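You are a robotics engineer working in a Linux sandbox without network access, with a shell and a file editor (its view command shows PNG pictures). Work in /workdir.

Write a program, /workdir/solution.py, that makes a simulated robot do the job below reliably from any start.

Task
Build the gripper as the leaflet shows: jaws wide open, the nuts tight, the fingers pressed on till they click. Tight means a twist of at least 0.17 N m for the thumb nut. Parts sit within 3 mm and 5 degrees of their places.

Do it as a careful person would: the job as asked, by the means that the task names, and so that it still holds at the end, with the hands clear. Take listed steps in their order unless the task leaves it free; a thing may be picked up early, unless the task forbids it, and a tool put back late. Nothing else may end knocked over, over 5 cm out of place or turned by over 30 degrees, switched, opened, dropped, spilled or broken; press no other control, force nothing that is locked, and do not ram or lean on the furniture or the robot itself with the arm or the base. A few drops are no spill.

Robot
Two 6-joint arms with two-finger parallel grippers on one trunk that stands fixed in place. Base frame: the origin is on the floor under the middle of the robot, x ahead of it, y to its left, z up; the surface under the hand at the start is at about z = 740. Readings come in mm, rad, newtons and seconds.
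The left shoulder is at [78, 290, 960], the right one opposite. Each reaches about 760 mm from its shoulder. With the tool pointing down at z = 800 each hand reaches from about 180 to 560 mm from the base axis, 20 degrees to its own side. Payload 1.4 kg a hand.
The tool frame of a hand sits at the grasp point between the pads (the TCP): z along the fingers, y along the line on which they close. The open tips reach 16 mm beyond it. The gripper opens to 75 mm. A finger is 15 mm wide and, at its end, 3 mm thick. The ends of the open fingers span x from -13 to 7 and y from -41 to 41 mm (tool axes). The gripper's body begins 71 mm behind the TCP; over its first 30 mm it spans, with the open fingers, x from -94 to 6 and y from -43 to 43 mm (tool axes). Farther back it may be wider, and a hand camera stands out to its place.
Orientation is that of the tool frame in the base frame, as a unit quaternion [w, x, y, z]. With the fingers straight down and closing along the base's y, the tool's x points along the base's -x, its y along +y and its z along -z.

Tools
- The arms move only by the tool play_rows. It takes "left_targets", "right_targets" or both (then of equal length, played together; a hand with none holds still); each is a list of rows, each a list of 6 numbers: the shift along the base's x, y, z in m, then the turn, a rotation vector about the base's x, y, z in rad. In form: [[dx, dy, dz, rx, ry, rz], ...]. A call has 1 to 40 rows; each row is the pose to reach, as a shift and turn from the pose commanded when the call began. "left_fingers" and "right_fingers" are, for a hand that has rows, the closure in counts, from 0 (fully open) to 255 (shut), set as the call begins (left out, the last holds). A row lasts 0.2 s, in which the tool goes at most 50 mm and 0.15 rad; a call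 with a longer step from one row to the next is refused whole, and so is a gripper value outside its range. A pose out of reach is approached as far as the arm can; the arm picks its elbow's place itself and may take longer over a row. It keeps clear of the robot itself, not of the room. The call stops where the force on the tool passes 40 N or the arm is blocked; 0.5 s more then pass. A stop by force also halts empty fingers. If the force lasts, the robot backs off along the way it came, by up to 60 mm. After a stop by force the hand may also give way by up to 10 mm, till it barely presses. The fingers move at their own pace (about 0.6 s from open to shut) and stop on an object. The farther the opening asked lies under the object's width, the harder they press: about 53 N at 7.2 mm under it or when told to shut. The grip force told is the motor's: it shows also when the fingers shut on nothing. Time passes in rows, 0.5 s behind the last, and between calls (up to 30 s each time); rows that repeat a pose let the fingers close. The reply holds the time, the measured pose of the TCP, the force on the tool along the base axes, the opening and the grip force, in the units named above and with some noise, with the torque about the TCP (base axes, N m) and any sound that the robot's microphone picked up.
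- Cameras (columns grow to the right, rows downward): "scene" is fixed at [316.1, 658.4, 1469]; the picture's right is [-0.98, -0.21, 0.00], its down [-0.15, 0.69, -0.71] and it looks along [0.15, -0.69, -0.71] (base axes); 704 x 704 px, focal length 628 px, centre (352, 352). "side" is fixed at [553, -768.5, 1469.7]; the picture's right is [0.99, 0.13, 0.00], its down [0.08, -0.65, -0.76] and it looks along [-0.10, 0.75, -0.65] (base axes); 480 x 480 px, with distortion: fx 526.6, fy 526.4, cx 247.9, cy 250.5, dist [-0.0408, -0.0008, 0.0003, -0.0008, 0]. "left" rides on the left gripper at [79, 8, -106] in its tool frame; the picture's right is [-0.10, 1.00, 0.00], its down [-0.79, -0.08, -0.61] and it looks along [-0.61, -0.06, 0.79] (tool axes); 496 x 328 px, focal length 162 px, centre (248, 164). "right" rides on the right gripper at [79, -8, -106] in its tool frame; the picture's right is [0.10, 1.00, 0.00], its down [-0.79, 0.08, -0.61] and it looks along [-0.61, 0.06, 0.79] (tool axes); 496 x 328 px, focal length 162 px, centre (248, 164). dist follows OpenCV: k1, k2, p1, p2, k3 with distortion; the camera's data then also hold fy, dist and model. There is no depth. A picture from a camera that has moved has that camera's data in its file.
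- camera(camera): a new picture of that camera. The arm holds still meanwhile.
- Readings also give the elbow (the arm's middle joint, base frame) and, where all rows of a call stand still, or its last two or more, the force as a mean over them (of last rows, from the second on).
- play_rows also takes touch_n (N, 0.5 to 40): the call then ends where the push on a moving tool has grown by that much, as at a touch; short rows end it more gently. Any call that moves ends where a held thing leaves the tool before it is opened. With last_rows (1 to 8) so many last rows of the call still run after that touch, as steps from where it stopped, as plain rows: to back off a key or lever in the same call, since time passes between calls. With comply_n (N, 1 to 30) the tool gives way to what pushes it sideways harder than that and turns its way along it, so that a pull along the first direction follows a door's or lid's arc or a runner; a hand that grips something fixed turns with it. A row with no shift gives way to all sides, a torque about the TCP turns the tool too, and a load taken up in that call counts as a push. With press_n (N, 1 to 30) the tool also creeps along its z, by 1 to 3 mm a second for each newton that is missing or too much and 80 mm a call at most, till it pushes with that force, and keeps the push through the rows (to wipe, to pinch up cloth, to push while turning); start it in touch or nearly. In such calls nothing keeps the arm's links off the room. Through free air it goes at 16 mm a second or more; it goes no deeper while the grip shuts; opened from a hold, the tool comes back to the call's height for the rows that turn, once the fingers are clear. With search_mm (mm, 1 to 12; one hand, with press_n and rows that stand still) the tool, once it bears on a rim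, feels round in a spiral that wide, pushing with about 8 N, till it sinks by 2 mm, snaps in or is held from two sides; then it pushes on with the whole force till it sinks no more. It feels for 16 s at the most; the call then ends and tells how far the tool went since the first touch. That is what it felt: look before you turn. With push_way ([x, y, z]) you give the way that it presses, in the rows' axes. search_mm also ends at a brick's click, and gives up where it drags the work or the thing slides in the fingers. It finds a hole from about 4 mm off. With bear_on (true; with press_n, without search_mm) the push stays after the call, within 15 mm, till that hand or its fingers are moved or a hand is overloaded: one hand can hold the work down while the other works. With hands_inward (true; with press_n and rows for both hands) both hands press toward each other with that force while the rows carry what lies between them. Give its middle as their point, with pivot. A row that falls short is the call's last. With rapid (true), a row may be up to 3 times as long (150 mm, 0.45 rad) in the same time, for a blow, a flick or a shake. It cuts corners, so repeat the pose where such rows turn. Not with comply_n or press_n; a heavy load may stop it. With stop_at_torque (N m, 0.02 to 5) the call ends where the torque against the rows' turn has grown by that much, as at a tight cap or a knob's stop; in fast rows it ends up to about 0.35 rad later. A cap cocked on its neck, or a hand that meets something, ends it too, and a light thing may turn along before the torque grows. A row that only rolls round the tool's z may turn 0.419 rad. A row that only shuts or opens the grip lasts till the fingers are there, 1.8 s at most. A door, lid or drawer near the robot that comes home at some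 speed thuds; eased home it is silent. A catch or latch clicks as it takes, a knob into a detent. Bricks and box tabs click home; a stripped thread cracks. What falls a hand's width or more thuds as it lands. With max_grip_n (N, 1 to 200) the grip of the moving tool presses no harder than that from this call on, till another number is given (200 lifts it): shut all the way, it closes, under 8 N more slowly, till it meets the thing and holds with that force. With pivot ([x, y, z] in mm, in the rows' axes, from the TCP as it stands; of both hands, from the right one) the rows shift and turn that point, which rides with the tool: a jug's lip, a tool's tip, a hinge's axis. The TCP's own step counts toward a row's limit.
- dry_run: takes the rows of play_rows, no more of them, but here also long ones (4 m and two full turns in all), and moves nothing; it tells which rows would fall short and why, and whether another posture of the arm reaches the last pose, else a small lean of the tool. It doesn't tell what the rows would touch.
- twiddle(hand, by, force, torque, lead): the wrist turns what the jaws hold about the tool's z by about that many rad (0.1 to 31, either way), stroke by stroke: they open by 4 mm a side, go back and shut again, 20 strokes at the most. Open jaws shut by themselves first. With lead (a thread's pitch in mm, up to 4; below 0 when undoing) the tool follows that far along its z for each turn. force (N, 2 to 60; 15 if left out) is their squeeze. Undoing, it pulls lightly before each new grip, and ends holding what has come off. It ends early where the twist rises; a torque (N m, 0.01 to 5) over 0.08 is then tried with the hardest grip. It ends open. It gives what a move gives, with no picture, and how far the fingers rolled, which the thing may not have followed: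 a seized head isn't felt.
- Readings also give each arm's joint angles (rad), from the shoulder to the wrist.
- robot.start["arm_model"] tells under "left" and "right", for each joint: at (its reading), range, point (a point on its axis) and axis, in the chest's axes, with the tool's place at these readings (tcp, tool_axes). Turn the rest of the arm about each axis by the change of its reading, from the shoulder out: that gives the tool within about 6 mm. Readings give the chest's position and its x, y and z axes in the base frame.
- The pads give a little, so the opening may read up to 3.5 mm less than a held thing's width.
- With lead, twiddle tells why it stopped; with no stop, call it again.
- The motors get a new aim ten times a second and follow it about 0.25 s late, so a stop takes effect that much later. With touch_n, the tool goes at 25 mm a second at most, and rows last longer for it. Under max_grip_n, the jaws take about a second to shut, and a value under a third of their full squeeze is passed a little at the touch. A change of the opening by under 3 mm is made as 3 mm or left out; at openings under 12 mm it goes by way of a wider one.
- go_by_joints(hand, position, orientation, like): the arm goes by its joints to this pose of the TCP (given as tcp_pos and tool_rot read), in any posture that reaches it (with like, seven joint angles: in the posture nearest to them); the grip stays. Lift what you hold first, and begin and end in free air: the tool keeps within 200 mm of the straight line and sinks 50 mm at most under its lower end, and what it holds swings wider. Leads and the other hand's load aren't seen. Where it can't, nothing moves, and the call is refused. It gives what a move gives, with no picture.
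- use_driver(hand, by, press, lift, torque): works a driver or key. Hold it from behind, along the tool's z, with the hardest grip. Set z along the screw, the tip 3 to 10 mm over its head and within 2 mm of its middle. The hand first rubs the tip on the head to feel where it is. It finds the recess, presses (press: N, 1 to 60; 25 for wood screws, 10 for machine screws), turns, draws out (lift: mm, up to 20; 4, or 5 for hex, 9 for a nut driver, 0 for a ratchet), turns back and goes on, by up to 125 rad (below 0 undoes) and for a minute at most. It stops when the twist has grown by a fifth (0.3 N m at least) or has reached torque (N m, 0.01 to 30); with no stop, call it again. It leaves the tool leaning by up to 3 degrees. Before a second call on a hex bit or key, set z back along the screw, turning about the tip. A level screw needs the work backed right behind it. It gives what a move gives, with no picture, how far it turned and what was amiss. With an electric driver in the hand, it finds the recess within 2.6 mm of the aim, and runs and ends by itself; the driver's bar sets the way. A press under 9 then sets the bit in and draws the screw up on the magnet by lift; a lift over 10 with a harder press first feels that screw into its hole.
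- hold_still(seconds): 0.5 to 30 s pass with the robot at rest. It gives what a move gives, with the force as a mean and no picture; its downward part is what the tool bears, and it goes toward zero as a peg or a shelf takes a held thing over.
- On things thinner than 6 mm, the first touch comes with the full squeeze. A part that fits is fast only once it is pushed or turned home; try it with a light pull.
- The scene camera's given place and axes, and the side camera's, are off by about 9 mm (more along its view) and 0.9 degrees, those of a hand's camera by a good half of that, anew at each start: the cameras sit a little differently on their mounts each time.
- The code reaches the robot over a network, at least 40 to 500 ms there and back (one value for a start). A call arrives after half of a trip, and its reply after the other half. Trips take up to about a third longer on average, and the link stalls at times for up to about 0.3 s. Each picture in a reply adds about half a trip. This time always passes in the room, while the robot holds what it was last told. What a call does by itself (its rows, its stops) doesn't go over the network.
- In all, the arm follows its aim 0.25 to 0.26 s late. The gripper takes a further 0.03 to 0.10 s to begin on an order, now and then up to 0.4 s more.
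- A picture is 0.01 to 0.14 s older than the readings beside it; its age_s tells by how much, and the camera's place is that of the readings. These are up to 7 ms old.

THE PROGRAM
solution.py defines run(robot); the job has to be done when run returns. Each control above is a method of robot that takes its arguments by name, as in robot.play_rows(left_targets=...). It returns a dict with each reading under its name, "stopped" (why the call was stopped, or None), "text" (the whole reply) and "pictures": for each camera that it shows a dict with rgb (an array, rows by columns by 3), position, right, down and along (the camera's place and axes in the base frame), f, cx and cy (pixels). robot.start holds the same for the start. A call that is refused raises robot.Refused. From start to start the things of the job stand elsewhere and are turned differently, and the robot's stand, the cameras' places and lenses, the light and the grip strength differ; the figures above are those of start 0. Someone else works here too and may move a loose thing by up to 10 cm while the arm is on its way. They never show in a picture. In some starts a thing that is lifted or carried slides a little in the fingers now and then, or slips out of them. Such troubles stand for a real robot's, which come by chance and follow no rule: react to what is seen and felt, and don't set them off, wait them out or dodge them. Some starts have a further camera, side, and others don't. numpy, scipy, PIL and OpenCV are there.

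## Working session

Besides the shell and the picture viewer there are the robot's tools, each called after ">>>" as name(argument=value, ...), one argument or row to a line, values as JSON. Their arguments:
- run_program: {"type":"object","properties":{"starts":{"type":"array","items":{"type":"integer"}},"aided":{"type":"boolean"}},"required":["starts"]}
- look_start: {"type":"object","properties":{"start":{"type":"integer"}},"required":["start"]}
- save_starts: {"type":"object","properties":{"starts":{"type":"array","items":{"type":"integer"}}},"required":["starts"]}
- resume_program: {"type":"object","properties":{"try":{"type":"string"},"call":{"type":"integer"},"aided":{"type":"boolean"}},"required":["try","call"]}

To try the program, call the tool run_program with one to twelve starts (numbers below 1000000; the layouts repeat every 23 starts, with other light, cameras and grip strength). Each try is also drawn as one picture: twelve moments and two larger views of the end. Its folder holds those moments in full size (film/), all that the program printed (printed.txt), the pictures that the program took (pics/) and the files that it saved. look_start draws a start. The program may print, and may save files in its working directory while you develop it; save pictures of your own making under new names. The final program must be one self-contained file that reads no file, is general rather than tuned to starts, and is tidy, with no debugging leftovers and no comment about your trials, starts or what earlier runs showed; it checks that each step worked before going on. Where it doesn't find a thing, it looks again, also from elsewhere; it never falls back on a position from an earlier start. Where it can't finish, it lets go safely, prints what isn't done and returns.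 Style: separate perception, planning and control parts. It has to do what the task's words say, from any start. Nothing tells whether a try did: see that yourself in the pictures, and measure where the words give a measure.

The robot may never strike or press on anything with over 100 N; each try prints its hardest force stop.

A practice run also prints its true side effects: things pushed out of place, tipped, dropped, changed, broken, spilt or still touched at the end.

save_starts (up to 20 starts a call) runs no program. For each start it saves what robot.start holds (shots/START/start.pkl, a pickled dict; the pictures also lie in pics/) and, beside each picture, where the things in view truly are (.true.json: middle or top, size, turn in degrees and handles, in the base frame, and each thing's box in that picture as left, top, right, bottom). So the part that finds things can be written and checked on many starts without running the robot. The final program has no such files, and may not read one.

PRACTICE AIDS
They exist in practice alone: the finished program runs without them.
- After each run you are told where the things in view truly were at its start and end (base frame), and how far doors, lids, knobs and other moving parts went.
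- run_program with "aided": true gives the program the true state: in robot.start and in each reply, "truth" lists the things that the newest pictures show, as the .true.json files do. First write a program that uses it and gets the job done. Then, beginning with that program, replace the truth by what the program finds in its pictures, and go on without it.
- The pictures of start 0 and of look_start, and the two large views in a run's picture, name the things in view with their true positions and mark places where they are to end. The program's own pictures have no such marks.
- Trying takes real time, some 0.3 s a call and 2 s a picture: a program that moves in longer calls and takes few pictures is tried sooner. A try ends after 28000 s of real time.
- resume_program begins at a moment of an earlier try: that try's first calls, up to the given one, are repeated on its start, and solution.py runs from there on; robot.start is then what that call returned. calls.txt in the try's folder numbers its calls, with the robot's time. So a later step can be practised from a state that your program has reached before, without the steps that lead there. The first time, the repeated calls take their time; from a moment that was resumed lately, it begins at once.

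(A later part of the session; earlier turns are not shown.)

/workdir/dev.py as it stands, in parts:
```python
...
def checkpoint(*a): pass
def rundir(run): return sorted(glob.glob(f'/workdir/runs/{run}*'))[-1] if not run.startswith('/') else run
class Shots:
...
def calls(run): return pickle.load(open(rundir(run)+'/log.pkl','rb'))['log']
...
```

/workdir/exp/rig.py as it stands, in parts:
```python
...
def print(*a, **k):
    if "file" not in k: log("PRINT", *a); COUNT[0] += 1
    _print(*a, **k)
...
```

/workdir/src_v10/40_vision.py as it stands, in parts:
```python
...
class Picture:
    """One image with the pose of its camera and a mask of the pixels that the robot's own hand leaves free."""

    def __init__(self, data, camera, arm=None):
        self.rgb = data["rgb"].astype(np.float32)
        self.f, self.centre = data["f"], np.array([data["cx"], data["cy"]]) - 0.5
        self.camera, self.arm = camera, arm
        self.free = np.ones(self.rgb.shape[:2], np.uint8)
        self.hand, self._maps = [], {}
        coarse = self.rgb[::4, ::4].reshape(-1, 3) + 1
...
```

```bash
cd /workdir && cat src/80_job.py
```

```text
# ======================================================================================
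# The job: find the kit, bring the palm within reach, and follow the leaflet.
# ======================================================================================

PATIENCE = {"palm": 20, "wheel": 40, "pinion": 20, "rack": 30, "keeper": 30, "nut": 60, "finger": 36, "pad": 30,
            "racks' place": 6, "jaws": 8, "last look": 10}


class Builder(Fitter):
    def __init__(self, robot):
        super().__init__(robot)
        self.palm_known = self.palm_placed = self.looked_over = False
        self.patience, self.vain_searches, self.in_hand_last = dict(PATIENCE), 0, None

    def get_ready(self):
        """Park the hands, and find how their cameras truly sit; a poor view of the jaws is followed by one against another background."""
        for arm in self.arms:
            fits = [fit_mount(arm, self.robot.start["pictures"][arm.name])]
            self.park(arm)
            if not fits[0].good(0.75):
                fits.append(fit_mount(arm, self.robot.camera(camera=arm.name)["pictures"][arm.name]))
            log("mount", arm.name, [(round(fit.agreement, 2), untwist(fit.pose)[:3]) for fit in fits])
            arm.mount = inverse(max(fits, key=lambda fit: fit.agreement).pose) @ arm.mount

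    def pictures(self, near=None, palm_too=False):
        """Ever more pictures of the table: of a likely place, by the scene camera, of the palm, and of all the rest."""
        if near is not None:
            yield from self.views_of(np.r_[near[:2], TABLE_Z + 10], 200)
        yield self.scene()
        if palm_too:
            yield from self.views_of(self.world.palm[:3, 3] + DECK * UP, 170)
        yield from self.sweep(near)

    def locate_palm(self):
        """Search for the palm, and calibrate both arms and the scene camera on it."""
        world = self.world
        for picture in self.pictures():
            fit = find_palm(picture, world.assembly())
            log("find palm", fit.agreement, fit.samples, fit.pose[:3, 3])
            keep("findpalm", picture, None, [(PALM, fit.pose)])
            if fit.good(0.5, 60):
                world.calibration.move_palm(fit.pose)
                if self.calibrate_all():
                    return
        raise Trouble("the palm is not found")

    def calibrate_all(self):
        world = self.world
        arms = sorted(self.arms, key=lambda arm: norm(world.palm[:3, 3] - shoulder(arm.side)))
        self.palm_known = any([self.calibrate(arm, CALIBRATION_VIEWS) > 2 for arm in arms])
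        if self.palm_known:
            picture = self.scene()
            fit = find_palm(picture, world.assembly(), near=world.palm)
            log("scene palm", fit.agreement, fit.samples, displacement(fit.pose, world.palm) * (1, 1, 1, 57, 57, 57))
            if fit.good(0.5, 60) and gap(fit.pose, world.palm) < 60:
                self.scene_correction = world.palm @ inverse(fit.pose) @ self.scene_correction
        return self.palm_known

    def look_for(self, kinds, near=None, perched_too=True):
        """Look over the table until all the parts of these kinds are known."""
        world = self.world
        for picture in self.pictures(near, perched_too):
            distance = norm((picture.camera - world.palm)[:3, 3])
            if picture.arm and picture.usable(picture.project(world.palm[:3, 3]), 60) and distance < 260:
                palm = world.see_palm(picture.arm, picture)
                if palm is not None and distance < 230:
                    world.see_racks(picture, palm)
            world.see_loose(picture)
            for kind in kinds:
                if perched_too and picture.arm and world.known(kind) < COUNTS[kind]:
                    world.see_perched(picture, kind)
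            keep("look", picture, picture.arm, world.bodies())
            if all(world.known(kind) >= COUNTS[kind] for kind in kinds):
                break
        else:
            self.vain_searches += 1
        log("inventory", {kind: sum(part.kind == kind for part in world.loose) for kind in COUNTS}, self.vain_searches)

    def carry(self, part, move):
        log("==", part.kind, move.arm.name, move.cost, "tilt", [round(math.degrees(math.acos(-0.99999 * (at @ move.grip.tool)[2, 2]))) for at in (move.start, move.goal)], move.grip.width, move.start[:3, 3], move.goal[:3, 3])
        self.in_hand_last = part
        self.take(part, move)
        self.rise(move.arm)

    def plan_aside(self, part, reserved=()):
        places = resting_places(self.world.terrain(part, reserved=reserved), part.kind, {0, part.rest()[0]})
        return best_move(self.arms, self.terrain(part), part, Goals(places.reshape(-1, 4, 4))) if len(places) else None

    def move_aside(self, part, reserved=()):
        """Bring a part to a free spot."""
        move = self.plan_aside(part, reserved)
        if move is None:
            return self.free(part)
        self.carry(part, move)
        self.put_down(move.goal)

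    def free(self, part):
        """For a part that no grip suits: drag it, or else take away a neighbour."""
        plan = plan_drag(self.arms, self.terrain(part), part)
        if plan:
            log("== drag", part.kind, plan.arm.name, part.middle(), plan.shift)
            self.in_hand_last = part
            return self.drag(part, plan)
        neighbours = [other for other in self.world.loose if other is not part and gap(other.pose, part.pose) < 120]
        for other in sorted(neighbours, key=lambda other: gap(other.pose, part.pose)):
            move = self.plan_aside(other, [(PALM, pose(part.middle() * (1, 1, 0) + UP * TABLE_Z))])
            if move:
                self.carry(other, move)
                return self.put_down(move.goal)
        self.world.forget(part)
        raise Trouble(f"the {part.kind} cannot be reached")

    def place_palm(self):
        """One step towards having the palm where a hand can work straight down on all of it."""
        world = self.world
        if not self.palm_known:
            self.locate_palm()
            self.look_for(COUNTS, perched_too=False)
        palm = Part("palm", world.palm)
        for site, in_the_way in itertools.islice(sites(world), 200):
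            if gap(site, palm.pose) < 1 or not world.open_places("pinion"):
                self.palm_placed = True
                return
            terrain = world.terrain(palm, *in_the_way)
            move = best_move(self.arms, terrain, palm, Goals([site, site @ HALF_TURN]))
            if move and in_the_way:
                return self.move_aside(in_the_way[0], [(PALM, site)])
            if move:
                self.carry(palm, move)
                self.put_down(move.goal)
                self.calibrate_all()
                return
        raise Trouble("the palm cannot be brought within reach")

    def advance(self, kind):
        """Bring one part of a kind to its place, or a move nearer to that."""
        world = self.world
        for part in world.loose:
            if part.perched:
                return self.move_aside(part)
        for part in world.fitted:
            if not part.fast:
                return self.screw(part) if part.kind == "nut" else self.press_again(part)
        if not any(part.kind == kind for part in world.loose):
            return self.look_for([kind])
        parts = sorted((part for part in world.loose if part.kind == kind),
                       key=lambda part: (part.missed, part is not self.in_hand_last, reach_to(part.middle())))
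        palm = world.palm
        for part in parts:
            move, final = plan_move(self.arms, self.terrain(part), part, [palm @ place for place in world.open_places(kind)])
            if move:
                self.carry(part, move)
                return self.insert(inverse(palm) @ move.goal) if final else self.put_down(move.goal)
        self.free(parts[0])

    def set_aside(self):
        """Leave the held part on a free spot of the table, upright if the grip allows."""
        load, kind, terrain = self.load, self.load.part.kind, self.terrain()
        places = resting_places(terrain, kind, range(1 if kind == "keeper" else len(RESTS[kind]))).reshape(-1, 4, 4)
        costs = Goals(places, costs=5 * (1 - places[:, 2, 2])).leaving_costs(load.arm, terrain, kind, [load.grip()])
        if np.isfinite(costs.min()):
            return self.put_down(places[costs.argmin()])
        # No resting pose suits the way it hangs: it is let go just over the table, and looked for anew.
        spot = min(places[:, :3, 3], key=lambda spot: norm(spot[:2] - (440, 300 * load.arm.side)))
        tool = tool_at(load.arm.side, spot)
        tool = raised(tool, TABLE_Z - apply(tool, np.r_[load.points(), JAW_POINTS])[:, 2].min())
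        self.hover(load.arm, raised(tool, 35))
        self.check(load.arm.land(tool, beyond=0.7 * load.arm.overtravel()), load.arm)
        self.let_go()
        self.world.lose(load.part, spot)

    def recover(self):
        """After a trouble: get the hands empty and clear."""
        world, load = self.world, self.load
        if load and not load.slipped_out() and self.has_come_off():
            world.fitted.remove(load.part)
        if load and (load.slipped_out() or load.part in world.fitted):
            self.load, load.arm.weight = None, 0
            if load.part not in world.fitted:
                world.lose(load.part, load.body()[1][:3, 3])
        for arm in self.arms:
            if arm.tool()[0, 3] > 200:
                arm.relax()
                if not self.load:
                    arm.set_jaws(arm.opening + 9, max_grip_n=200)
                if arm.tool()[2, 3] < TABLE_Z + 120:
                    self.rise(arm)
        if self.load:
            self.set_aside()
        if world.missing.pop("palm", None) is not None or self.palm_misses > 1:
            self.palm_known, self.palm_placed, self.palm_misses = False, False, 0

    def to_do(self):
        """The steps of the leaflet that are not done yet, in their order."""
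        fitted = self.world.fitted
        steps = ["palm"] * (not self.palm_placed)
        steps += [kind for kind, count in COUNTS.items() if sum(part.kind == kind and part.fast for part in fitted) < count]
        lag = RACK_STOP - min((travel_of(rack.pose) for rack in self.world.on_palm("rack")), default=0)
        if steps and "rack" not in steps and lag > RACK_PLAY + 0.2 and self.patience["racks' place"]:
            steps.insert(0, "racks' place")
        return steps + ["jaws"] * bool(lag > 1.6) + ["last look"] * (not self.looked_over)

    def work(self):
        upset = False
        while self.to_do() and self.patience[self.to_do()[0]] and self.vain_searches < 5:
            step = self.to_do()[0]
            checkpoint(self)
            self.patience[step] -= 1
            self.looked_over = False
            try:
                if upset:
                    self.recover()
                elif self.world.missing and self.palm_known:
                    kind, place = self.world.missing.popitem()
                    self.look_for([kind], place)
                elif step == "palm":
                    self.place_palm()
                elif step in ("racks' place", "jaws"):
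                    self.widen()
                elif step == "last look":
                    self.look_over()
                    self.looked_over = True
                else:
                    self.advance(step)
                upset = False
            except Replan:
                log("REPLAN")
                upset = self.load is not None
            except Exception as trouble:  # whatever it is, the hands are emptied and the step is begun anew
                log("TROUBLE", "" if isinstance(trouble, Trouble) else traceback.format_exc()[-700:])
                print(f"Trouble with the {step}: {trouble}")
                upset = True
        self.finish()

    def finish(self):
        """Empty the hands, take them out of the way and tell how it stands."""
        for _ in range(4):
            try:
                self.recover()
                for arm in self.arms:
                    self.park(arm)
                break
            except Exception as trouble:
                print(f"Trouble while letting go: {trouble!r}")
        print("Not done: " + ", ".join(self.to_do()) if self.to_do() else "The gripper is built.")


def run(robot):
    builder = Builder(robot)
    builder.get_ready()
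    builder.work()
```

```bash
cd /workdir && ls runs/031_start141/pics | grep png | tr '\n' ' ' | cut -c1-3000; echo; awk 'NR>=320 && NR<400' runs/031_start141/calls.txt | tr '\n' ';' | sed 's/ s play_rows/p/g; s/ s camera/C/g'; echo; ls runs/031_start141/film; cat show.py
```

```text
000_left.png 000_right.png 000_scene.png 000_side.png 007_scene.png 010_left.png 012_left.png 015_left.png 017_left.png 020_left.png 022_left.png 027_right.png 029_right.png 032_right.png 034_right.png 037_right.png 039_right.png 042_scene.png 043_scene.png 046_right.png 053_right.png 055_right.png 064_right.png 067_right.png 073_right.png 082_right.png 085_right.png 091_right.png 099_right.png 102_right.png 108_right.png 116_right.png 118_right.png 125_right.png 134_left.png 139_left.png 147_left.png 149_left.png 155_left.png 163_left.png 165_left.png 177_left.png 180_left.png 186_left.png 196_left.png 201_right.png 206_right.png 214_right.png 216_right.png 223_right.png 230_right.png 232_right.png 240_right.png 242_right.png 245_right.png 250_right.png 253_left.png 283_left.png 317_left.png 319_left.png 324_left.png 326_left.png 329_left.png 334_left.png 336_left.png 365_left.png 397_left.png 401_right.png 406_right.png 409_right.png 411_right.png 413_right.png 415_right.png 419_right.png 424_right.png 430_right.png 432_right.png 434_right.png 442_right.png 445_right.png 447_right.png 449_right.png 455_right.png 462_right.png 467_right.png 471_right.png 477_scene.png 479_right.png 481_right.png 483_right.png 485_right.png 487_right.png 489_right.png 492_left.png 495_left.png 497_left.png 499_scene.png 500_scene.png 501_scene.png 503_right.png 506_left.png 508_left.png 511_right.png 516_right.png 526_right.png 528_right.png 530_right.png 532_right.png 534_right.png 536_right.png 538_right.png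 546_right.png 557_left.png 566_left.png 568_left.png 570_left.png 573_left.png 576_right.png 578_right.png 581_left.png 587_left.png 595_right.png 598_left.png 600_left.png 602_left.png 610_left.png 614_left.png 618_left.png 622_left.png 629_left.png 631_left.png 633_left.png 635_left.png 643_left.png 647_left.png 653_left.png 655_left.png 657_left.png 660_left.png 669_left.png 671_left.png 676_left.png 680_left.png 684_left.png 688_left.png 692_left.png 696_left.png 

320 851.3p;321 852.5p;322 856.5p;323 858.9p;324 867.7p;325 868.9p;326 872.8p;327 875.2p;328 882.0p;329 883.2p;330 887.2p;331 889.6p;332 897.2p;333 898.4p;334 902.3p;335 904.7p;336 907.7p;337 908.9p;338 909.9 s go_by_joints;339 912.2p;340 913.4p;341 914.6p;342 915.8p;343 917.5p;344 918.7p;345 920.3p;346 922.0p;347 922.3C;348 927.2p;349 928.2 s go_by_joints;350 933.0p;351 933.3C;352 937.0p;353 938.5p;354 940.1p;355 947.8p;356 948.1C;357 955.5p;358 955.8C;359 964.0p;360 964.3C;361 972.1p;362 972.4C;363 985.0p;364 985.2C;365 987.2p;366 995.6p;367 998.4p;368 998.7C;369 1005.8p;370 1007.2p;371 1014.7p;372 1015.0C;373 1019.9p;374 1021.5p;375 1023.0p;376 1024.4p;377 1027.4p;378 1027.7C;379 1031.9p;380 1032.2C;381 1041.9p;382 1042.2C;383 1047.3p;384 1050.2p;385 1051.9p;386 1053.5p;387 1055.1p;388 1056.4p;389 1060.2p;390 1060.5C;391 1066.2p;392 1066.4C;393 1082.2p;394 1082.5C;395 1091.6p;396 1091.9C;397 1095.7p;398 1099.5p;399 1101.1p;
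00_0s.png
01_52s.png
02_102s.png
03_195s.png
04_310s.png
05_484s.png
06_723s.png
07_902s.png
08_1116s.png
09_1272s.png
10_1566s.png
11_1845s.png
# show.py run idx... [z=zoom] [c=cols] [raw] [box=x0,y0,x1,y1]
from dev import *
o=dict(a.split('=') for a in sys.argv[2:] if '=' in a);S=shots(sys.argv[1]);ims=[];I=[int(a) for a in sys.argv[2:] if a.lstrip('-').isdigit()]
for i in I:
    s=S[i];p=s['pic'];H,W=p.free.shape;box=eval(o.get('box',f'0,0,{W},{H}'));z=float(o.get('z',1.5))
    ims.append(draw(p,s['B'],fx=z,box=box,creases=False) if 'raw' not in sys.argv else cv2.resize(bright(p.rgb[box[1]:box[3],box[0]:box[2]]),None,fx=z,fy=z,interpolation=cv2.INTER_CUBIC))
sheet(ims,min(len(I),int(o.get('c',2))),labels=[f"{i} {S.S[i]['tag']} {S.S[i]['time']:.0f}" for i in I])
```

```bash
cd /workdir && cat src/70_skills.py
```

```text
# ======================================================================================
# Control, part 2: looking, picking, putting down and dragging.
# ======================================================================================

CALIBRATION_VIEWS = [(230, 0, 0, 0), (200, 0, 60, 0), (200, 0, -60, 0), (170, 30, 0, 20), (170, 30, 0, -20), (170, 0, 0, 0)]
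SEARCH_PLACES = [(x, y) for x in (330, 480, 640) for y in (0, 220, -220, 440, -440)]
PAD_GIVE = 1.4
PALM_WEIGHT = 6.2  # N; the other parts weigh next to nothing


class Trouble(Exception):
    """A step did not work out; the table has to be looked at anew."""


class Replan(Exception):
    """A close look showed that the plan for a step does not fit."""


class Load:
    """A part in a hand, with its pose in the tool frame."""

    def __init__(self, arm, part, frame):
        self.arm, self.part, self.pose, self.width = arm, part, frame, arm.opening
        self.has_slid = False
        self.entry = 0.0  # the height over its seat under which it has entered

    def body(self):
        return self.part.shape, self.arm.tool() @ self.pose

    def points(self):
        return apply(self.pose, self.part.shape.edges[::4, :3])

    def grip(self):
        return Grip(inverse(self.pose), self.width + PAD_GIVE, 0)

    def tool_for(self, frame):
        return frame @ inverse(self.pose)

    def slipped_out(self):
        return self.arm.opening < self.width - 3


class Handler:
    """Both arms, what they know of the table, and the part that one of them holds."""

    def __init__(self, robot):
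        self.robot = robot
        self.arms = [Arm(robot, name) for name in SIDES]
        self.arms[0].partner, self.arms[1].partner = self.arms[::-1]
        self.world = World(self.arms)
        self.load, self.scene_correction, self.palm_misses = None, np.eye(4), 0

    def terrain(self, *without):
        return self.world.terrain(self.load.part) if self.load else self.world.terrain(*without)

    def check(self, done, arm):
        if arm.popped:
            arm.popped = False
            for finger in sorted(self.world.on_palm("finger"), key=lambda finger: gap(self.world.palm @ finger.pose, arm.tool()))[:1]:
                finger.fast, finger.efforts = False, 0
                raise Trouble("a finger has come off its catch")
        if self.load and self.load.slipped_out():
            raise Trouble(f"the {self.load.part.kind} slipped out")
        if not done:
            raise Trouble(arm.stopped or "a pose was out of reach")

    def path_to(self, arm, goal):
        if arm.partner.tool()[0, 3] > 230:
            self.park(arm.partner)
        arm.get_in_step()
        return transit(arm, self.terrain(), goal, *([self.load.points()] if self.load else []))

    def travel(self, arm, tool, opening=None):
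        path = self.path_to(arm, arm.solve(tool))
        self.check(arm.follow(path + path[-1:], opening), arm)

    def hover(self, arm, tool, opening=None):
        """Go to a pose in free air and land on it precisely."""
        path = arm.descent(tool, 0)
        if not path:
            raise Replan
        self.check(arm.land(tool, lead_in=self.path_to(arm, path[0]), opening=opening), arm)
        log("hover", displacement(tool, arm.tool()) * (1, 1, 1, 57, 57, 57))
        if arm.weight:
            return
        if norm(displacement(tool, arm.tool())[:3]) > 26:
            raise Trouble("the hand did not get where it was sent")
        arm.learn_friction(tool)

    def rise(self, arm):
        self.check(arm.follow(arm.line(raised(arm.tool(), HOVER), step=20)), arm)

    def park(self, arm):
        for _ in range(3):
            if arm.tool()[0, 3] > 200:
                arm.get_in_step()
                arm.follow(transit(arm, self.terrain(), arm.solve(tool_at(arm.side, (170, 525 * arm.side, 950)))), WIDEST)

    def view(self, arm, point, *wishes):
        """A picture of a point by the arm's camera, or None if it has no viewpoint for that."""
        tool = viewpoint(arm, self.terrain(), point, *wishes)
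        if tool is None:
            return None
        self.travel(arm, tool, WIDEST)
        return arm.picture()

    def scene(self):
        for arm in self.arms:
            self.park(arm)
        data = self.robot.camera(camera="scene")["pictures"]["scene"]
        picture = Picture(data, self.scene_correction @ camera_pose(data))
        leaflet = find_leaflet(picture)
        if leaflet is not None:
            self.world.leaflet = leaflet
        return picture

    def calibrate(self, arm, views):
        """Look at the palm from several sides. Tells how many of the pictures showed it."""
        seen = 0
        for distance, *angles in views:
            picture = self.view(arm, self.world.palm[:3, 3] + DECK * UP, distance, *np.array(angles) * DEG)
            seen += picture is not None and self.world.see_palm(arm, picture) is not None
            keep("calib", picture, arm, self.world.bodies())
        log("errors", arm.name, seen, arm.errors * np.r_[[1000] * 6, 1, 1, 1, 57, 57, 57], self.world.calibration.state[:3])
        return seen

    def views_of(self, point, distance):
        """Pictures of a point from three sides by the nearer hand, and then by the other."""
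        near, far = sorted(self.arms, key=lambda arm: norm(point - shoulder(arm.side)))
        return filter(None, (self.view(arm, point, distance, 0, roll) for arm, roll in ((near, 0), (near, 1.4), (near, -1.4), (far, 0))))

    def sweep(self, near=None):
        """Pictures of the whole table by the hands' cameras, beginning near a place."""
        for place in sorted(SEARCH_PLACES, key=lambda place: -place[1] if near is None else norm(near[:2] - place)):
            picture = self.view(self.arms[int(place[1] < 0)], np.r_[place, TABLE_Z], 240)
            if picture is not None:
                yield picture

    def see_closely(self, arm, part):
        """The part's pose as the hand's camera shows it, and the camera's place. The neighbours are seen too."""
        picture, expected = arm.picture(), part.pose
        if part.kind == "palm":
            return self.see_palm(arm, picture), picture.camera[:3, 3]
        if part in self.world.fitted:
            palm = self.see_palm(arm, picture)
            self.world.see_racks(picture, palm)
            fit = self.world.see_fitted(picture, palm, part)
            if fit.share > 0.3 and fit.likeness < 0.15:
                self.world.lose(part, (palm @ part.pose)[:3, 3])
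                raise Trouble(f"the {part.kind} is not at its place")
            return palm @ fit.pose, picture.camera[:3, 3]
        if part.perched and gap(part.pose, self.world.palm) < 130:
            self.world.see_palm(arm, picture, [(part.shape, part.pose)])
        fit = self.world.see_loose(picture)[part]
        keep("part", picture, arm, self.world.bodies())
        if fit is None:
            self.world.forget(part)
            if self.world.known(part.kind) < COUNTS[part.kind]:
                self.world.missing[part.kind] = expected[:3, 3]
            raise Replan
        log("part", part.kind, fit.agreement, fit.samples, fit.detail, displacement(expected, fit.pose) * (1, 1, 1, 57, 57, 57))
        return fit.pose, picture.camera[:3, 3]

    def see_palm(self, arm, picture):
        palm = self.world.see_palm(arm, picture, [self.load.body()] if self.load else [])
        self.palm_misses = 0 if palm is not None else self.palm_misses + 1
        if palm is None:
            keep("nopalm", picture, arm, self.world.bodies())
            raise Trouble("the palm is not seen")
        return palm

    def see_load(self, picture):
        """Refine the pose of the part in the jaws; if it seems to have slid, search more widely. Tells whether it was seen well."""
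        load, tool = self.load, self.load.arm.tool()
        pads, offset = tool @ pose(PAD_CENTRE), inverse(pose(PAD_CENTRE)) @ load.pose
        body, small = [(load.part.shape, offset)], load.part.kind in ("wheel", "pinion", "nut", "pad")
        fit = fit_pose(picture, body, pads, spread((1.2, 0.25, 0.4 if small else 1.5), (0.3, 1.0, 0.3)), reaches=(3, 2, 2))
        log("load", fit.agreement, fit.samples, fit.detail, untwist(inverse(pads) @ fit.pose) * (1, 1, 1, 57, 57, 57))
        if not fit.good(0.75):
            slid = find_slid(picture, body, pads, fit, small and not load.part.perched)
            change = untwist(inverse(pads) @ slid.pose)
            far = norm(change[:3]) > 4.5 or norm(change[3:]) > 4 * DEG
            log("slid?", slid.agreement, slid.samples, change * (1, 1, 1, 57, 57, 57))
            if slid.good(max(0.75, fit.agreement + (0.22 if far else 0.1))):
                fit, load.has_slid = slid, load.has_slid or far
        if fit.good(0.7):
            load.pose = inverse(tool) @ fit.pose @ offset
        return fit.good(0.55)

    def gape_for(self, arm, part, grip):
        """How far the jaws open around a part: wider, if there is room, on a stretched arm and for a keeper, which falls off its stand easily."""
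        tool, wide = part.pose @ grip.tool, grip.width + 22
        ticklish = part in self.world.loose and not part.perched and (part.kind == "keeper" or arm.solve(tool)[2] < STRETCHED)
        return wide if ticklish and self.terrain(part).clearance(tool[None], jaw_points(wide), 1)[0] > -0.6 else grip.width + 14

    def surround(self, arm, part, grip, frame, eye):
        """Bring the open jaws around a part. Gives its pose: where the tips meet the table, that tells its depth better than the picture."""
        lowest = apply(frame @ grip.tool, JAW_POINTS)[:, 2].min() - frame[2, 3] + (part.pose[2, 3] - TABLE_Z if part in self.world.loose else np.inf)
        touches, drift, opening = lowest < 2.5, np.zeros(3), self.gape_for(arm, part, grip)
        for _ in range(4):
            target = frame @ grip.tool
            self.check(arm.land(shifted(target, -drift), clear=14, beyond=arm.overtravel() * touches, opening=opening), arm)
            miss = displacement(target, arm.tool())[:3]
            drift += 0.6 * np.clip(miss, -3, 3) * (1, 1, not touches)
            if touches and miss[2] + lowest > 8:
                raise Trouble(f"a jaw has come down on something at the {part.kind}")
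            if touches and miss[2] + lowest > -7:
                sight = apply(frame, part.shape.middle) - eye
                frame = shifted(frame, sight * (miss[2] + lowest) / sight[2])
            off = target[:3, :3].T @ displacement(frame @ grip.tool, arm.tool())[:3]
            log("landed", miss, off, arm.force, round(opening - grip.width))
            if abs(off[1]) < 3 and norm(off[::2]) < 2.2:
                break
        if norm(off) > 7:
            raise Trouble(f"the jaws did not get around the {part.kind}")
        return frame

    def take(self, part, move):
        """Shut the jaws on a part."""
        arm, grip = move.arm, move.grip
        loose = part in self.world.loose
        if loose:
            part.pose = move.start
        arm.shunned.append(move.start @ grip.tool)
        self.hover(arm, raised(move.start @ grip.tool, HOVER), WIDEST)
        frame, eye = self.see_closely(arm, part)
        if part.kind == "palm" and frame[:3, 0] @ move.start[:3, 0] < 0:
            frame = frame @ HALF_TURN
        hindered = loose and np.isinf(grip_costs(arm, self.terrain(part), [part.pose], [grip], 12, TABLE_TILT, 1 + 2 * part.perched))
        if hindered or gap(frame, move.start) > 25:
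            arm.shunned.pop()
            raise Replan
        frame = self.surround(arm, part, grip, frame, eye)
        offset = untwist(inverse(frame @ grip.tool) @ arm.tool()) * (1, 0, 1, 0, 1, 0)
        arm.set_jaws(0, max_grip_n=200)
        log("closed", arm.opening, grip.width)
        if abs(arm.opening + PAD_GIVE - grip.width) > 3 + 3 * part.perched:
            if loose:
                self.world.lose(part, part.middle())
            raise Trouble(f"the jaws did not shut on the {part.kind} as they should")
        arm.shunned.pop()
        self.load = Load(arm, part, inverse(grip.tool @ twist(offset)))
        if part.kind == "palm":
            arm.weight = arm.pushing = PALM_WEIGHT
            self.check(arm.push(0), arm)
        if loose:
            self.world.loose.remove(part)

    def let_go(self):
        load, self.load = self.load, None
        load.arm.weight = 0
        load.arm.relax()
        load.arm.set_jaws(load.width + 9)
        self.rise(load.arm)

    def put_down(self, goal):
        load, arm, part = self.load, self.load.arm, self.load.part
        self.hover(arm, raised(load.tool_for(goal), 35))
        picture = arm.picture()
        if part.kind != "palm" and self.see_load(picture):
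            self.world.see_loose(picture, [load.body()])
        keep("load", picture, arm, self.world.bodies() + [load.body()])
        if self.terrain().clearance(goal[None], part.shape.edges[:, :3], 6)[0] < -2:
            raise Trouble("the spot is not free")
        target = load.tool_for(goal)
        if load.has_slid and not np.isfinite(grip_costs(arm, self.terrain(), [goal], [load.grip()], 6, TABLE_TILT, 2.5)):
            load.has_slid = False
            raise Trouble(f"the {part.kind} has slid in the jaws")
        self.check(arm.land(target, beyond=0.7 * arm.overtravel()), arm)
        log("put", displacement(goal, load.body()[1]) * (1, 1, 1, 57, 57, 57), arm.force)
        part.lay(pose(load.body()[1][:3, 3], goal[:3, :3]))
        if part.kind == "palm":
            self.world.calibration.move_palm(part.pose)
        else:
            self.world.loose.append(part)
        self.let_go()

    def drag(self, part, plan):
        """Draw a part that no grip reaches along the table, with the shut jaws lightly pressed down behind or on it."""
        arm, expected = plan.arm, part.pose
        self.hover(arm, raised(plan.tool, 45), 36)
        frame, _ = self.see_closely(arm, part)
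        plan = plan_drag([arm], self.terrain(part), part)
        if plan is None or gap(frame, expected) > 25:
            raise Replan
        arm.shunned.append(plan.tool)
        self.hover(arm, raised(plan.tool, 25), 0)
        self.check(arm.land(plan.tool, clear=10, beyond=0.7 * arm.overtravel()), arm)
        log("hook", displacement(plan.tool, arm.tool()) * (1, 1, 1, 57, 57, 57), arm.force)
        path, start = arm.line(shifted(plan.tool, plan.shift), plan.tool, step=4), arm.tool()
        self.check(arm.follow(path, pushes=[plan.push] * len(path)), arm)
        log("dragged", displacement(shifted(plan.tool, plan.shift), arm.tool()) * (1, 1, 1, 57, 57, 57), arm.force)
        share = np.clip(displacement(start, arm.tool())[:3] @ plan.shift / norm(plan.shift) ** 2, 0, 1)
        part.pose = shifted(part.pose, 0.85 * share * plan.shift)
        self.check(arm.follow(arm.line(raised(shifted(arm.tool(), -0.1 * plan.shift), 20), step=10)), arm)
        self.hover(arm, raised(arm.tool(), 30), WIDEST)
        if gap(self.see_closely(arm, part)[0], frame) > 12:
            arm.shunned.pop()
```

```bash
cd /workdir && cat src/75_fitting.py
```

```text
# ======================================================================================
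# Control, part 3: fitting parts to the palm.
# ======================================================================================

# Heights over its seat at which a part rests if it is not in line, below which it has entered, and at which it is clear of everything.
ENTRY = {"wheel": (11.8, 8.3, 31), "pinion": (13.5, 10, 20), "rack": (12, 8.5, 30), "keeper": (15.6, 12, 25),
         "nut": (9.0, 8.1, 16), "finger": (14.9, 11.4, 20), "pad": (22.2, 21.6, 28)}
DITHER = [(0, 0, 0), (1.1, 0, 0), (-1.1, 0, 0), (0, 1.1, 0), (0, -1.1, 0), (1.9, 0, 0), (-1.9, 0, 0), (0, 1.9, 0), (0, -1.9, 0)]
PECKS = 10
HARDEST_PUSH, HAND_GIVE = 27.5, 0.2  # N, and mm per N by which the hand is higher than it reads
STROKE, THREAD_PITCH, THREAD_LENGTH, NUT_GAPE = 1.8, 1.0, 5.5, 31.0
NUT_TWIST, WRIST_FRICTION = 0.27, 0.065  # N m; the task asks for 0.17


class Fitter(Handler):
    def aim(self, place):
        """Look at the held part and its place. Gives the palm's pose and the place as it suits the parts around it."""
        world, load = self.world, self.load
        picture = load.arm.picture()
        palm = self.see_palm(load.arm, picture)
        self.see_load(picture)
        keep("both", picture, load.arm, world.bodies() + [load.body()], seen=palm)
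        kind = load.part.kind
        if kind == "rack":
            mate = (world.on_palm("rack") or world.on_palm("pinion"))[0]
            found = world.see_fitted(picture, palm, mate, [load.body()]).pose
            x = travel_of(found) if mate.kind == "rack" else 6.3 + wrap(2.7 - 15 * wrap(heading(found[:, 0]), 30 * DEG), TOOTH_PITCH)
            log("rack x", x)
            place = pose((min(x, RACK_STOP - 0.7) * np.sign(place[1, 3]), *place[1:3, 3]), place[:3, :3])
        elif kind in BEARERS:
            bearer, offset = BEARERS[kind]
            host = min(world.on_palm(bearer), key=lambda part: gap(part.pose @ offset, place))
            on_host = min((offset @ turn for turn in SYMMETRIES[kind]), key=lambda at: norm((host.pose @ at - place)[:3, :3]))
            world.see_racks(picture, palm, [load.body()])
            fit = world.see_fitted(picture, palm, host, [load.body()], search=False)
            place = (fit.pose if fit.good(0.3) else host.pose) @ on_host
        return palm, place

    def height_over(self, seat):
        return (inverse(seat) @ self.load.body()[1])[2, 3]

    def pecks(self, place):
        """Come down on the place again and again, aiming anew after each miss. Yields the place and its seat when the held part may have entered."""
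        load, arm = self.load, self.load.arm
        kind = load.part.kind
        rim, load.entry, clear = ENTRY[kind]
        self.hover(arm, raised(load.tool_for(self.world.palm @ place), clear + 14))
        palm, place = self.aim(place)
        if load.has_slid:
            raise Trouble(f"the {kind} has slid in the jaws")
        radial = rot_z(heading(arm.tool()[:3, 3] - shoulder(arm.side)))
        dithers = itertools.cycle(np.array(DITHER) @ radial.T)
        drift, dither = -0.7 * radial[:, 0], next(dithers)
        for _ in range(PECKS):
            target = load.tool_for(raised(shifted(palm @ place, dither), rim))
            self.check(arm.land(shifted(target, -drift), clear - rim, beyond=arm.overtravel()), arm)
            drift += 0.5 * np.clip(displacement(target, arm.tool())[:3], -3, 3) * (1, 1, 0)
            log("peck", displacement(place, inverse(palm) @ load.body()[1]) * (1, 1, 1, 57, 57, 57), arm.force, drift @ radial)
            if self.height_over(palm @ place) > rim - 6:
                palm, place = self.aim(place)
                log("seen", displacement(place, inverse(palm) @ load.body()[1]) * (1, 1, 1, 57, 57, 57))
            seat = palm @ place
            entered = self.height_over(seat) < load.entry
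            on_rim = self.to_rim(seat, rim) * (not entered)
            centred = gap(shifted(seat, dither + on_rim), load.body()[1]) < 0.9
            if entered or centred and kind == "pad":
                yield place, seat
                on_rim = self.to_rim(seat, rim) * (kind != "nut")
            elif kind == "nut":  # it sinks so little into its mouth that the picture's error of depth counts
                load.entry = max(load.entry, ENTRY[kind][1] + min(on_rim[2], 1.2))
            palm = shifted(palm, on_rim)
            if centred:
                dither = next(dithers)

    def to_rim(self, seat, rim):
        """On the rim the held part's height is known, and that tells the depth which the picture leaves in doubt. Gives the seat's shift."""
        arm, excess = self.load.arm, self.height_over(seat) - rim
        sight = seat[:3, 3] + UP * rim - apply(arm.tool(), arm.mount[:3, 3])
        return sight / sight[2] * (excess - np.clip(0.4 * excess, -0.7, 0.7)) * (-4 < excess < 6)

    def lower(self, seat, push):
        """Bring the held part straight down to its seat with a push of so many N. Tells how far above it ends."""
        arm = self.load.arm
        path = arm.line(raised(arm.tool(), -np.clip(self.height_over(seat), 0, 12)), step=5)
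        pushes = list(np.linspace(arm.pushing or 4, push, len(path) + 1)) + [push]
        self.check(arm.follow(path + path[-1:] * 2, pushes=pushes), arm)
        log("lowered", push, displacement(seat, self.load.body()[1]) * (1, 1, 1, 57, 57, 57), arm.force)
        return self.height_over(seat)

    def settle(self, place, seat):
        """With the held part at the mouth of its place: get it so far on that it stays. Tells whether that worked."""
        load, arm, kind = self.load, self.load.arm, self.load.part.kind
        if kind != "nut":
            deep = ENTRY[kind][0] - 7.5 if kind in BEARERS else 2.5
            return any(self.lower(seat, push) < deep for push in ((6,) if kind == "pad" else (6, 11)))
        start = arm.tool()
        self.check(self.turn(arm, load.body()[1][:3, 3], start, STROKE - arm.joints[5], 6), arm)
        seat = self.aim(place)[0] @ place
        log("first turn", displacement(seat, load.body()[1]) * (1, 1, 1, 57, 57, 57), arm.force, arm.torque)
        if gap(seat, load.body()[1]) < 3 and self.height_over(seat) < load.entry - 0.3:
            return True
        self.rise(arm)
        self.hover(arm, raised(start, 30))
        return False

    def insert(self, place):
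        """Fit the held part at a place in the palm's frame."""
        load, arm, part = self.load, self.load.arm, self.load.part
        if part.kind == "nut":
            copies = np.array([place @ turn for turn in SYMMETRIES["nut"]])
            place = copies[np.nanargmin(np.abs(arm.solve(load.tool_for(self.world.palm @ copies))[:, 5] + STROKE - 0.3))]
        arm.clicks = 0
        for place, seat in self.pecks(place):
            if self.settle(place, seat):
                break
        else:
            arm.shunned.append(arm.tool())
            part.efforts += 1
            if part.kind in ("nut", "pad") and part.efforts % (1 if part.kind in self.world.strayed else 2) == 0:
                load.pose = load.pose @ flipped(part.kind)
            raise Trouble(f"the {part.kind} did not enter")
        part.pose, part.efforts = raised(place, THREAD_LENGTH * (part.kind == "nut")), 0
        self.world.fitted.append(part)
        if part.kind in BEARERS:
            self.press_home(seat)
        elif part.kind == "rack" and not self.world.open_places("rack"):
            self.push_out()
        self.let_go()
        self.verify(arm, part)

    def press_home(self, seat):
        """Push the held finger down until it clicks, or the held pad until it sinks no more."""
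        arm, part, heights = self.load.arm, self.load.part, [np.inf] * 2
        part.efforts += 1
        joints = arm.solve(raised(arm.tool(), -max(self.height_over(seat), 0)))
        for push in range(12, 50, 4):
            home = arm.clicks if part.kind == "finger" else heights[-1] < 2.5 and heights[-3] - heights[-1] < 1 and arm.force[2] > 18
            if home or arm.force[2] > HARDEST_PUSH or gap(seat, self.load.body()[1]) > 9 or not arm.push(push, joints):
                break
            heights.append(self.height_over(seat) + HAND_GIVE * arm.force[2])
            log("press", push, displacement(seat, self.load.body()[1]) * (1, 1, 1, 57, 57, 57), arm.force, heights[-1], arm.clicks)
        down = min(heights) < min(1.5 + part.efforts, 4.5)
        part.fast = down if part.kind == "pad" else arm.clicks > 0 or down and part.efforts > 2
        if part.fast:
            self.push_out(seat)

    def plan_take(self, part, steepest):
        """How to shut the jaws on a part that is on the palm, or None."""
        now = self.world.palm @ part.pose
        move = best_move(self.arms, self.terrain(part), Part(part.kind, now), Goals([now], steepest))
        return move and Move(move.cost, move.arm, Grip(inverse(now) @ move.start @ move.grip.tool, move.grip.width, 0), now)

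    def press_again(self, part):
        move = self.plan_take(part, FITTING_TILT[part.kind])
        if move is None:
            raise Trouble(f"the {part.kind} on the palm cannot be gripped")
        self.take(part, move)
        bearer, offset = BEARERS[part.kind]
        part.pose = min((host.pose @ offset for host in self.world.on_palm(bearer)), key=lambda place: gap(place, part.pose))
        move.arm.clicks = 0
        self.lower(self.world.palm @ part.pose, 6)
        self.press_home(self.world.palm @ part.pose)
        self.let_go()
        self.verify(move.arm, part)

    def has_come_off(self):
        """Whether the held part counts as fitted, though the hand has left its place."""
        part = self.load.part
        return part in self.world.fitted and gap(self.load.body()[1], self.world.palm @ part.pose) > 18

    def push_out(self, seat=None):
        """With the jaws on a rack or on what it bears: slide it to its stop. `seat` is where the held part was when last seen."""
        arm, world = self.load.arm, self.world
        rack = world.rack_of(self.load.part)
        outwards = world.palm[:3, 0] * np.sign(rack.pose[1, 3])
        arm.relax()
        if self.has_come_off():
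            raise Trouble(f"the {self.load.part.kind} has come off its place")
        travel = travel_of(rack.pose) + (0 if seat is None else outwards @ (self.load.body()[1] - seat)[:3, 3])
        log("push out", travel)
        if travel < RACK_STOP - 1 or not world.open_places(self.load.part.kind):
            path = arm.line(shifted(arm.tool(), outwards * (RACK_STOP + 1.5 - travel)), step=1.5)
            self.check(arm.follow(path + path[-1:]), arm)
            for each in world.on_palm("rack"):
                world.slide_rack(each, max(travel_of(each.pose), RACK_STOP - (0.3 if each is rack else RACK_PLAY)))

    def widen(self):
        """Open the built gripper's jaws by sliding the rack that lags, or what it bears, to its stop."""
        world = self.world
        lagging = min(world.on_palm("rack"), key=lambda rack: travel_of(rack.pose))
        moves = {part: move for part in world.fitted if part.fast and world.rack_of(part) and (move := self.plan_take(part, FITTING_TILT["wheel"]))}
        if not moves:
            raise Trouble("no grip reaches the racks")
        handle = min(moves, key=lambda part: moves[part].cost + 20 * (world.rack_of(part) is not lagging) + 2 * (part.kind == "pad"))
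        self.take(handle, moves[handle])
        self.push_out()
        self.let_go()
        self.verify(moves[handle].arm, handle)

    def inspect(self, arm, picture, part):
        """The fit of a part on the palm. The picture also tells how far out the racks are."""
        world, palm = self.world, self.see_palm(arm, picture)
        world.see_racks(picture, palm)
        keep("verify", picture, arm, world.bodies(), seen=palm)
        return world.see_fitted(picture, palm, part, slack=3)

    def verify(self, arm, part):
        """With the hand above a part that was fitted: see that it sits at its place, if need be from another side too."""
        def amiss(fit):
            return fit.share > 0.3 and (fit.likeness < 0.3 or not fit.good(0.45 if part.kind == "nut" else 0.6, 0))

        arm.set_jaws(WIDEST)
        fit = self.inspect(arm, arm.picture(), part)
        if amiss(fit):
            picture = self.view(arm, apply(self.world.palm @ part.pose, part.shape.middle), 170, 0, -math.copysign(1.2, arm.joints[5]))
            fit = self.inspect(arm, picture, part) if picture else fit
        if amiss(fit) and (fit.likeness < 0.3 or part.kind not in ("nut", *BEARERS)):
            self.world.lose(part, (self.world.palm @ part.pose)[:3, 3])
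            raise Trouble(f"the {part.kind} is not at its place")
        if part.kind == "pad" and part.efforts < 4 and fit.pose[2, 3] - part.pose[2, 3] > 2.2:
            part.pose, part.fast = fit.pose, False

    def look_over(self):
        """Look at the gripper from three sides. An outer part that none of them shows at its place has to be fitted anew."""
        world = self.world
        likenesses = {part: [] for part in world.fitted if part.kind in ("nut", *BEARERS)}
        for picture in itertools.islice(self.views_of(world.palm[:3, 3] + 45 * UP, 190), 3):
            palm = self.see_palm(picture.arm, picture)
            world.see_racks(picture, palm)
            keep("last", picture, picture.arm, world.bodies(), seen=palm)
            for part, seen in likenesses.items():
                fit = world.see_fitted(picture, palm, part, slack=3)
                seen += [fit.likeness] if fit.share > 0.3 else []
        log("last look", [(part.kind, np.round(seen, 2).tolist()) for part, seen in likenesses.items()])
        for part, seen in likenesses.items():
            if seen and max(seen) < 0.3:
                world.lose(part, (world.palm @ part.pose)[:3, 3])
                raise Trouble(f"the {part.kind} is not at its place")

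    def turn(self, arm, centre, start, angle, push, **options):
        """Turn the tool from `start` clockwise about the vertical through `centre`."""
        shares = np.linspace(0, 1, 2 + int(abs(angle) / (0.25 if options.get("rapid") else 0.135)))[1:]
        path = arm.reachable([pose(centre, rot_z(-angle * share)) @ pose(-centre) @ start for share in shares])
        return arm.follow(path + path[-1:], pushes=[push] * (len(path) + 1), **options)

    def over_nut(self, arm, nut, roll):
        """The tool pose at which the tips of the jaws hold a nut by the upper part of its rim."""
        return tool_at(arm.side, (self.world.palm @ nut.pose)[:3, 3] + UP * (JAW_TIP[2] + 7), 0, roll) @ pose((1, 0, 0))

    def leave_nut(self, arm):
        if arm.pushing > 9:
            arm.push(4)
        arm.follow([arm.resting()] * 2, NUT_GAPE, max_grip_n=200)
        arm.get_in_step()

    def regrip(self, arm, nut, roll, squeeze, push):
        """Open the jaws around a nut, roll back, shut them and press down. Gives the tool's pose."""
        start, centre = self.over_nut(arm, nut, roll), (self.world.palm @ nut.pose)[:3, 3]
        angle = wrap(heading(self.over_nut(arm, nut, 0)[:, 0]) - heading(arm.tool()[:, 0])) - roll
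        if arm.opening < NUT_GAPE - 4:
            self.leave_nut(arm)
        if abs(angle) > 0.1:
            self.check(self.turn(arm, centre, self.over_nut(arm, nut, roll + angle), -angle, 0, rapid=True), arm)
        log("back", displacement(start, arm.tool()) * (1, 1, 1, 57, 57, 57))
        self.check(arm.follow([arm.solve(start)] * 8, 0, [0] * 4 + [push / 2] + [push] * 3, max_grip_n=squeeze), arm)
        missed_before, nut.missed = nut.missed, abs(arm.opening + PAD_GIVE - 2 * nut.shape.high[0]) > 3
        if nut.missed:
            if missed_before:
                self.world.lose(nut, centre)
            raise Trouble("the jaws did not shut on the nut")
        return start

    def tighten(self, arm, nut, push):
        """Turn a nut on in small steps. Tells whether it then resisted with the twist that is wanted."""
        start, centre, twists = self.regrip(arm, nut, -1.0, 200, push), (self.world.palm @ nut.pose)[:3, 3], [0.0] * 8
        for angle in np.arange(0.08, 2.0, 0.08):
            self.check(self.turn(arm, centre, pose(centre, rot_z(0.08 - angle)) @ pose(-centre) @ start, 0.08, push), arm)
            twists.append(arm.torque[2] - WRIST_FRICTION)
            now, before = np.mean(twists[-2:]), np.mean(twists[-8:-4])
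            # A twist that is high but rises no more means that the palm turns along.
            if now > NUT_TWIST or before > 0.12 and np.mean(twists[-4:]) < before + 0.01:
                break
        log("twists", np.array(twists[8:]), displacement(start, arm.tool())[:3], arm.force)
        return now > NUT_TWIST

    def screw(self, nut):
        """Run a nut down its stud, a few strokes between two looks, and tighten it when it meets the keeper."""
        world, seat = self.world, PLACES["nut"][0][2, 3]
        arm = min(self.arms, key=lambda arm: norm((world.palm @ nut.pose)[:2, 3] - shoulder(arm.side)[:2]))
        self.hover(arm, raised(self.over_nut(arm, nut, -STROKE), 25), WIDEST)
        fit = self.inspect(arm, arm.picture(), nut)
        if fit.share > 0.3 and fit.likeness < 0.3 or nut.efforts > 17 and fit.good(0.6) and fit.pose[2, 3] > seat + 2.5:
            world.lose(nut, (world.palm @ nut.pose)[:3, 3])
            raise Trouble("the nut is not on its thread")
        self.check(arm.land(self.over_nut(arm, nut, -STROKE), clear=12, opening=NUT_GAPE), arm)
        for _ in range(6):
            nut.efforts += 1
            start = self.regrip(arm, nut, -STROKE, 25, 7)
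            free = self.turn(arm, (world.palm @ nut.pose)[:3, 3], start, 2 * STROKE, 7, stop_at_torque=0.15)
            log("stroke", nut.pose[2, 3], displacement(start, arm.tool())[:3], arm.force, arm.torque, arm.opening)
            nut.pose[2, 3] = max(seat, nut.pose[2, 3] - THREAD_PITCH * STROKE / math.pi)
            if not free:
                nut.tightenings += 1
                nut.fast = self.tighten(arm, nut, min(9 + 3 * nut.tightenings, 21))
                break
        self.leave_nut(arm)
        self.rise(arm)
        if nut.fast:
            nut.pose[2, 3] = seat
            self.verify(arm, nut)
```

```bash
cd /workdir && cat > cs.py <<'EOF'
# cs.py RUN t0 t1 [c=cols] [z=zoom]: contact sheet of a final run's pictures between two times
import sys,glob,cv2,numpy as np
run=sys.argv[1];t0,t1=float(sys.argv[2]),float(sys.argv[3]);o=dict(a.split('=') for a in sys.argv[4:])
d=f'runs/{run}';T=[float(l.split()[1]) for l in open(d+'/calls.txt') if 'camera' in l]
P=[p for p in sorted(glob.glob(d+'/pics/*.png')) if '/000_' not in p]
print(len(T),len(P));z=float(o.get('z',0.8));c=int(o.get('c',4));ims=[]
for t,p in zip(T,P):
    if t0<=t<=t1:
        im=cv2.imread(p);im=cv2.resize(im,(int(496*z),int(328*z)),interpolation=cv2.INTER_AREA if z<1 else cv2.INTER_CUBIC)
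        im=(255*(im/255.)**0.75).astype(np.uint8)
        cv2.putText(im,f"{t:.0f} {p.split('/')[-1][:-4]}",(3,14),0,0.5,(0,255,255),1);ims.append(im)
while len(ims)%c: ims.append(np.zeros_like(ims[0]))
cv2.imwrite('v/a.png',np.vstack([np.hstack(ims[i:i+c]) for i in range(0,len(ims),c)]))
EOF
python3 cs.py 031_start141 920 1200 z=0.75 c=4
```

```text
143 143
```

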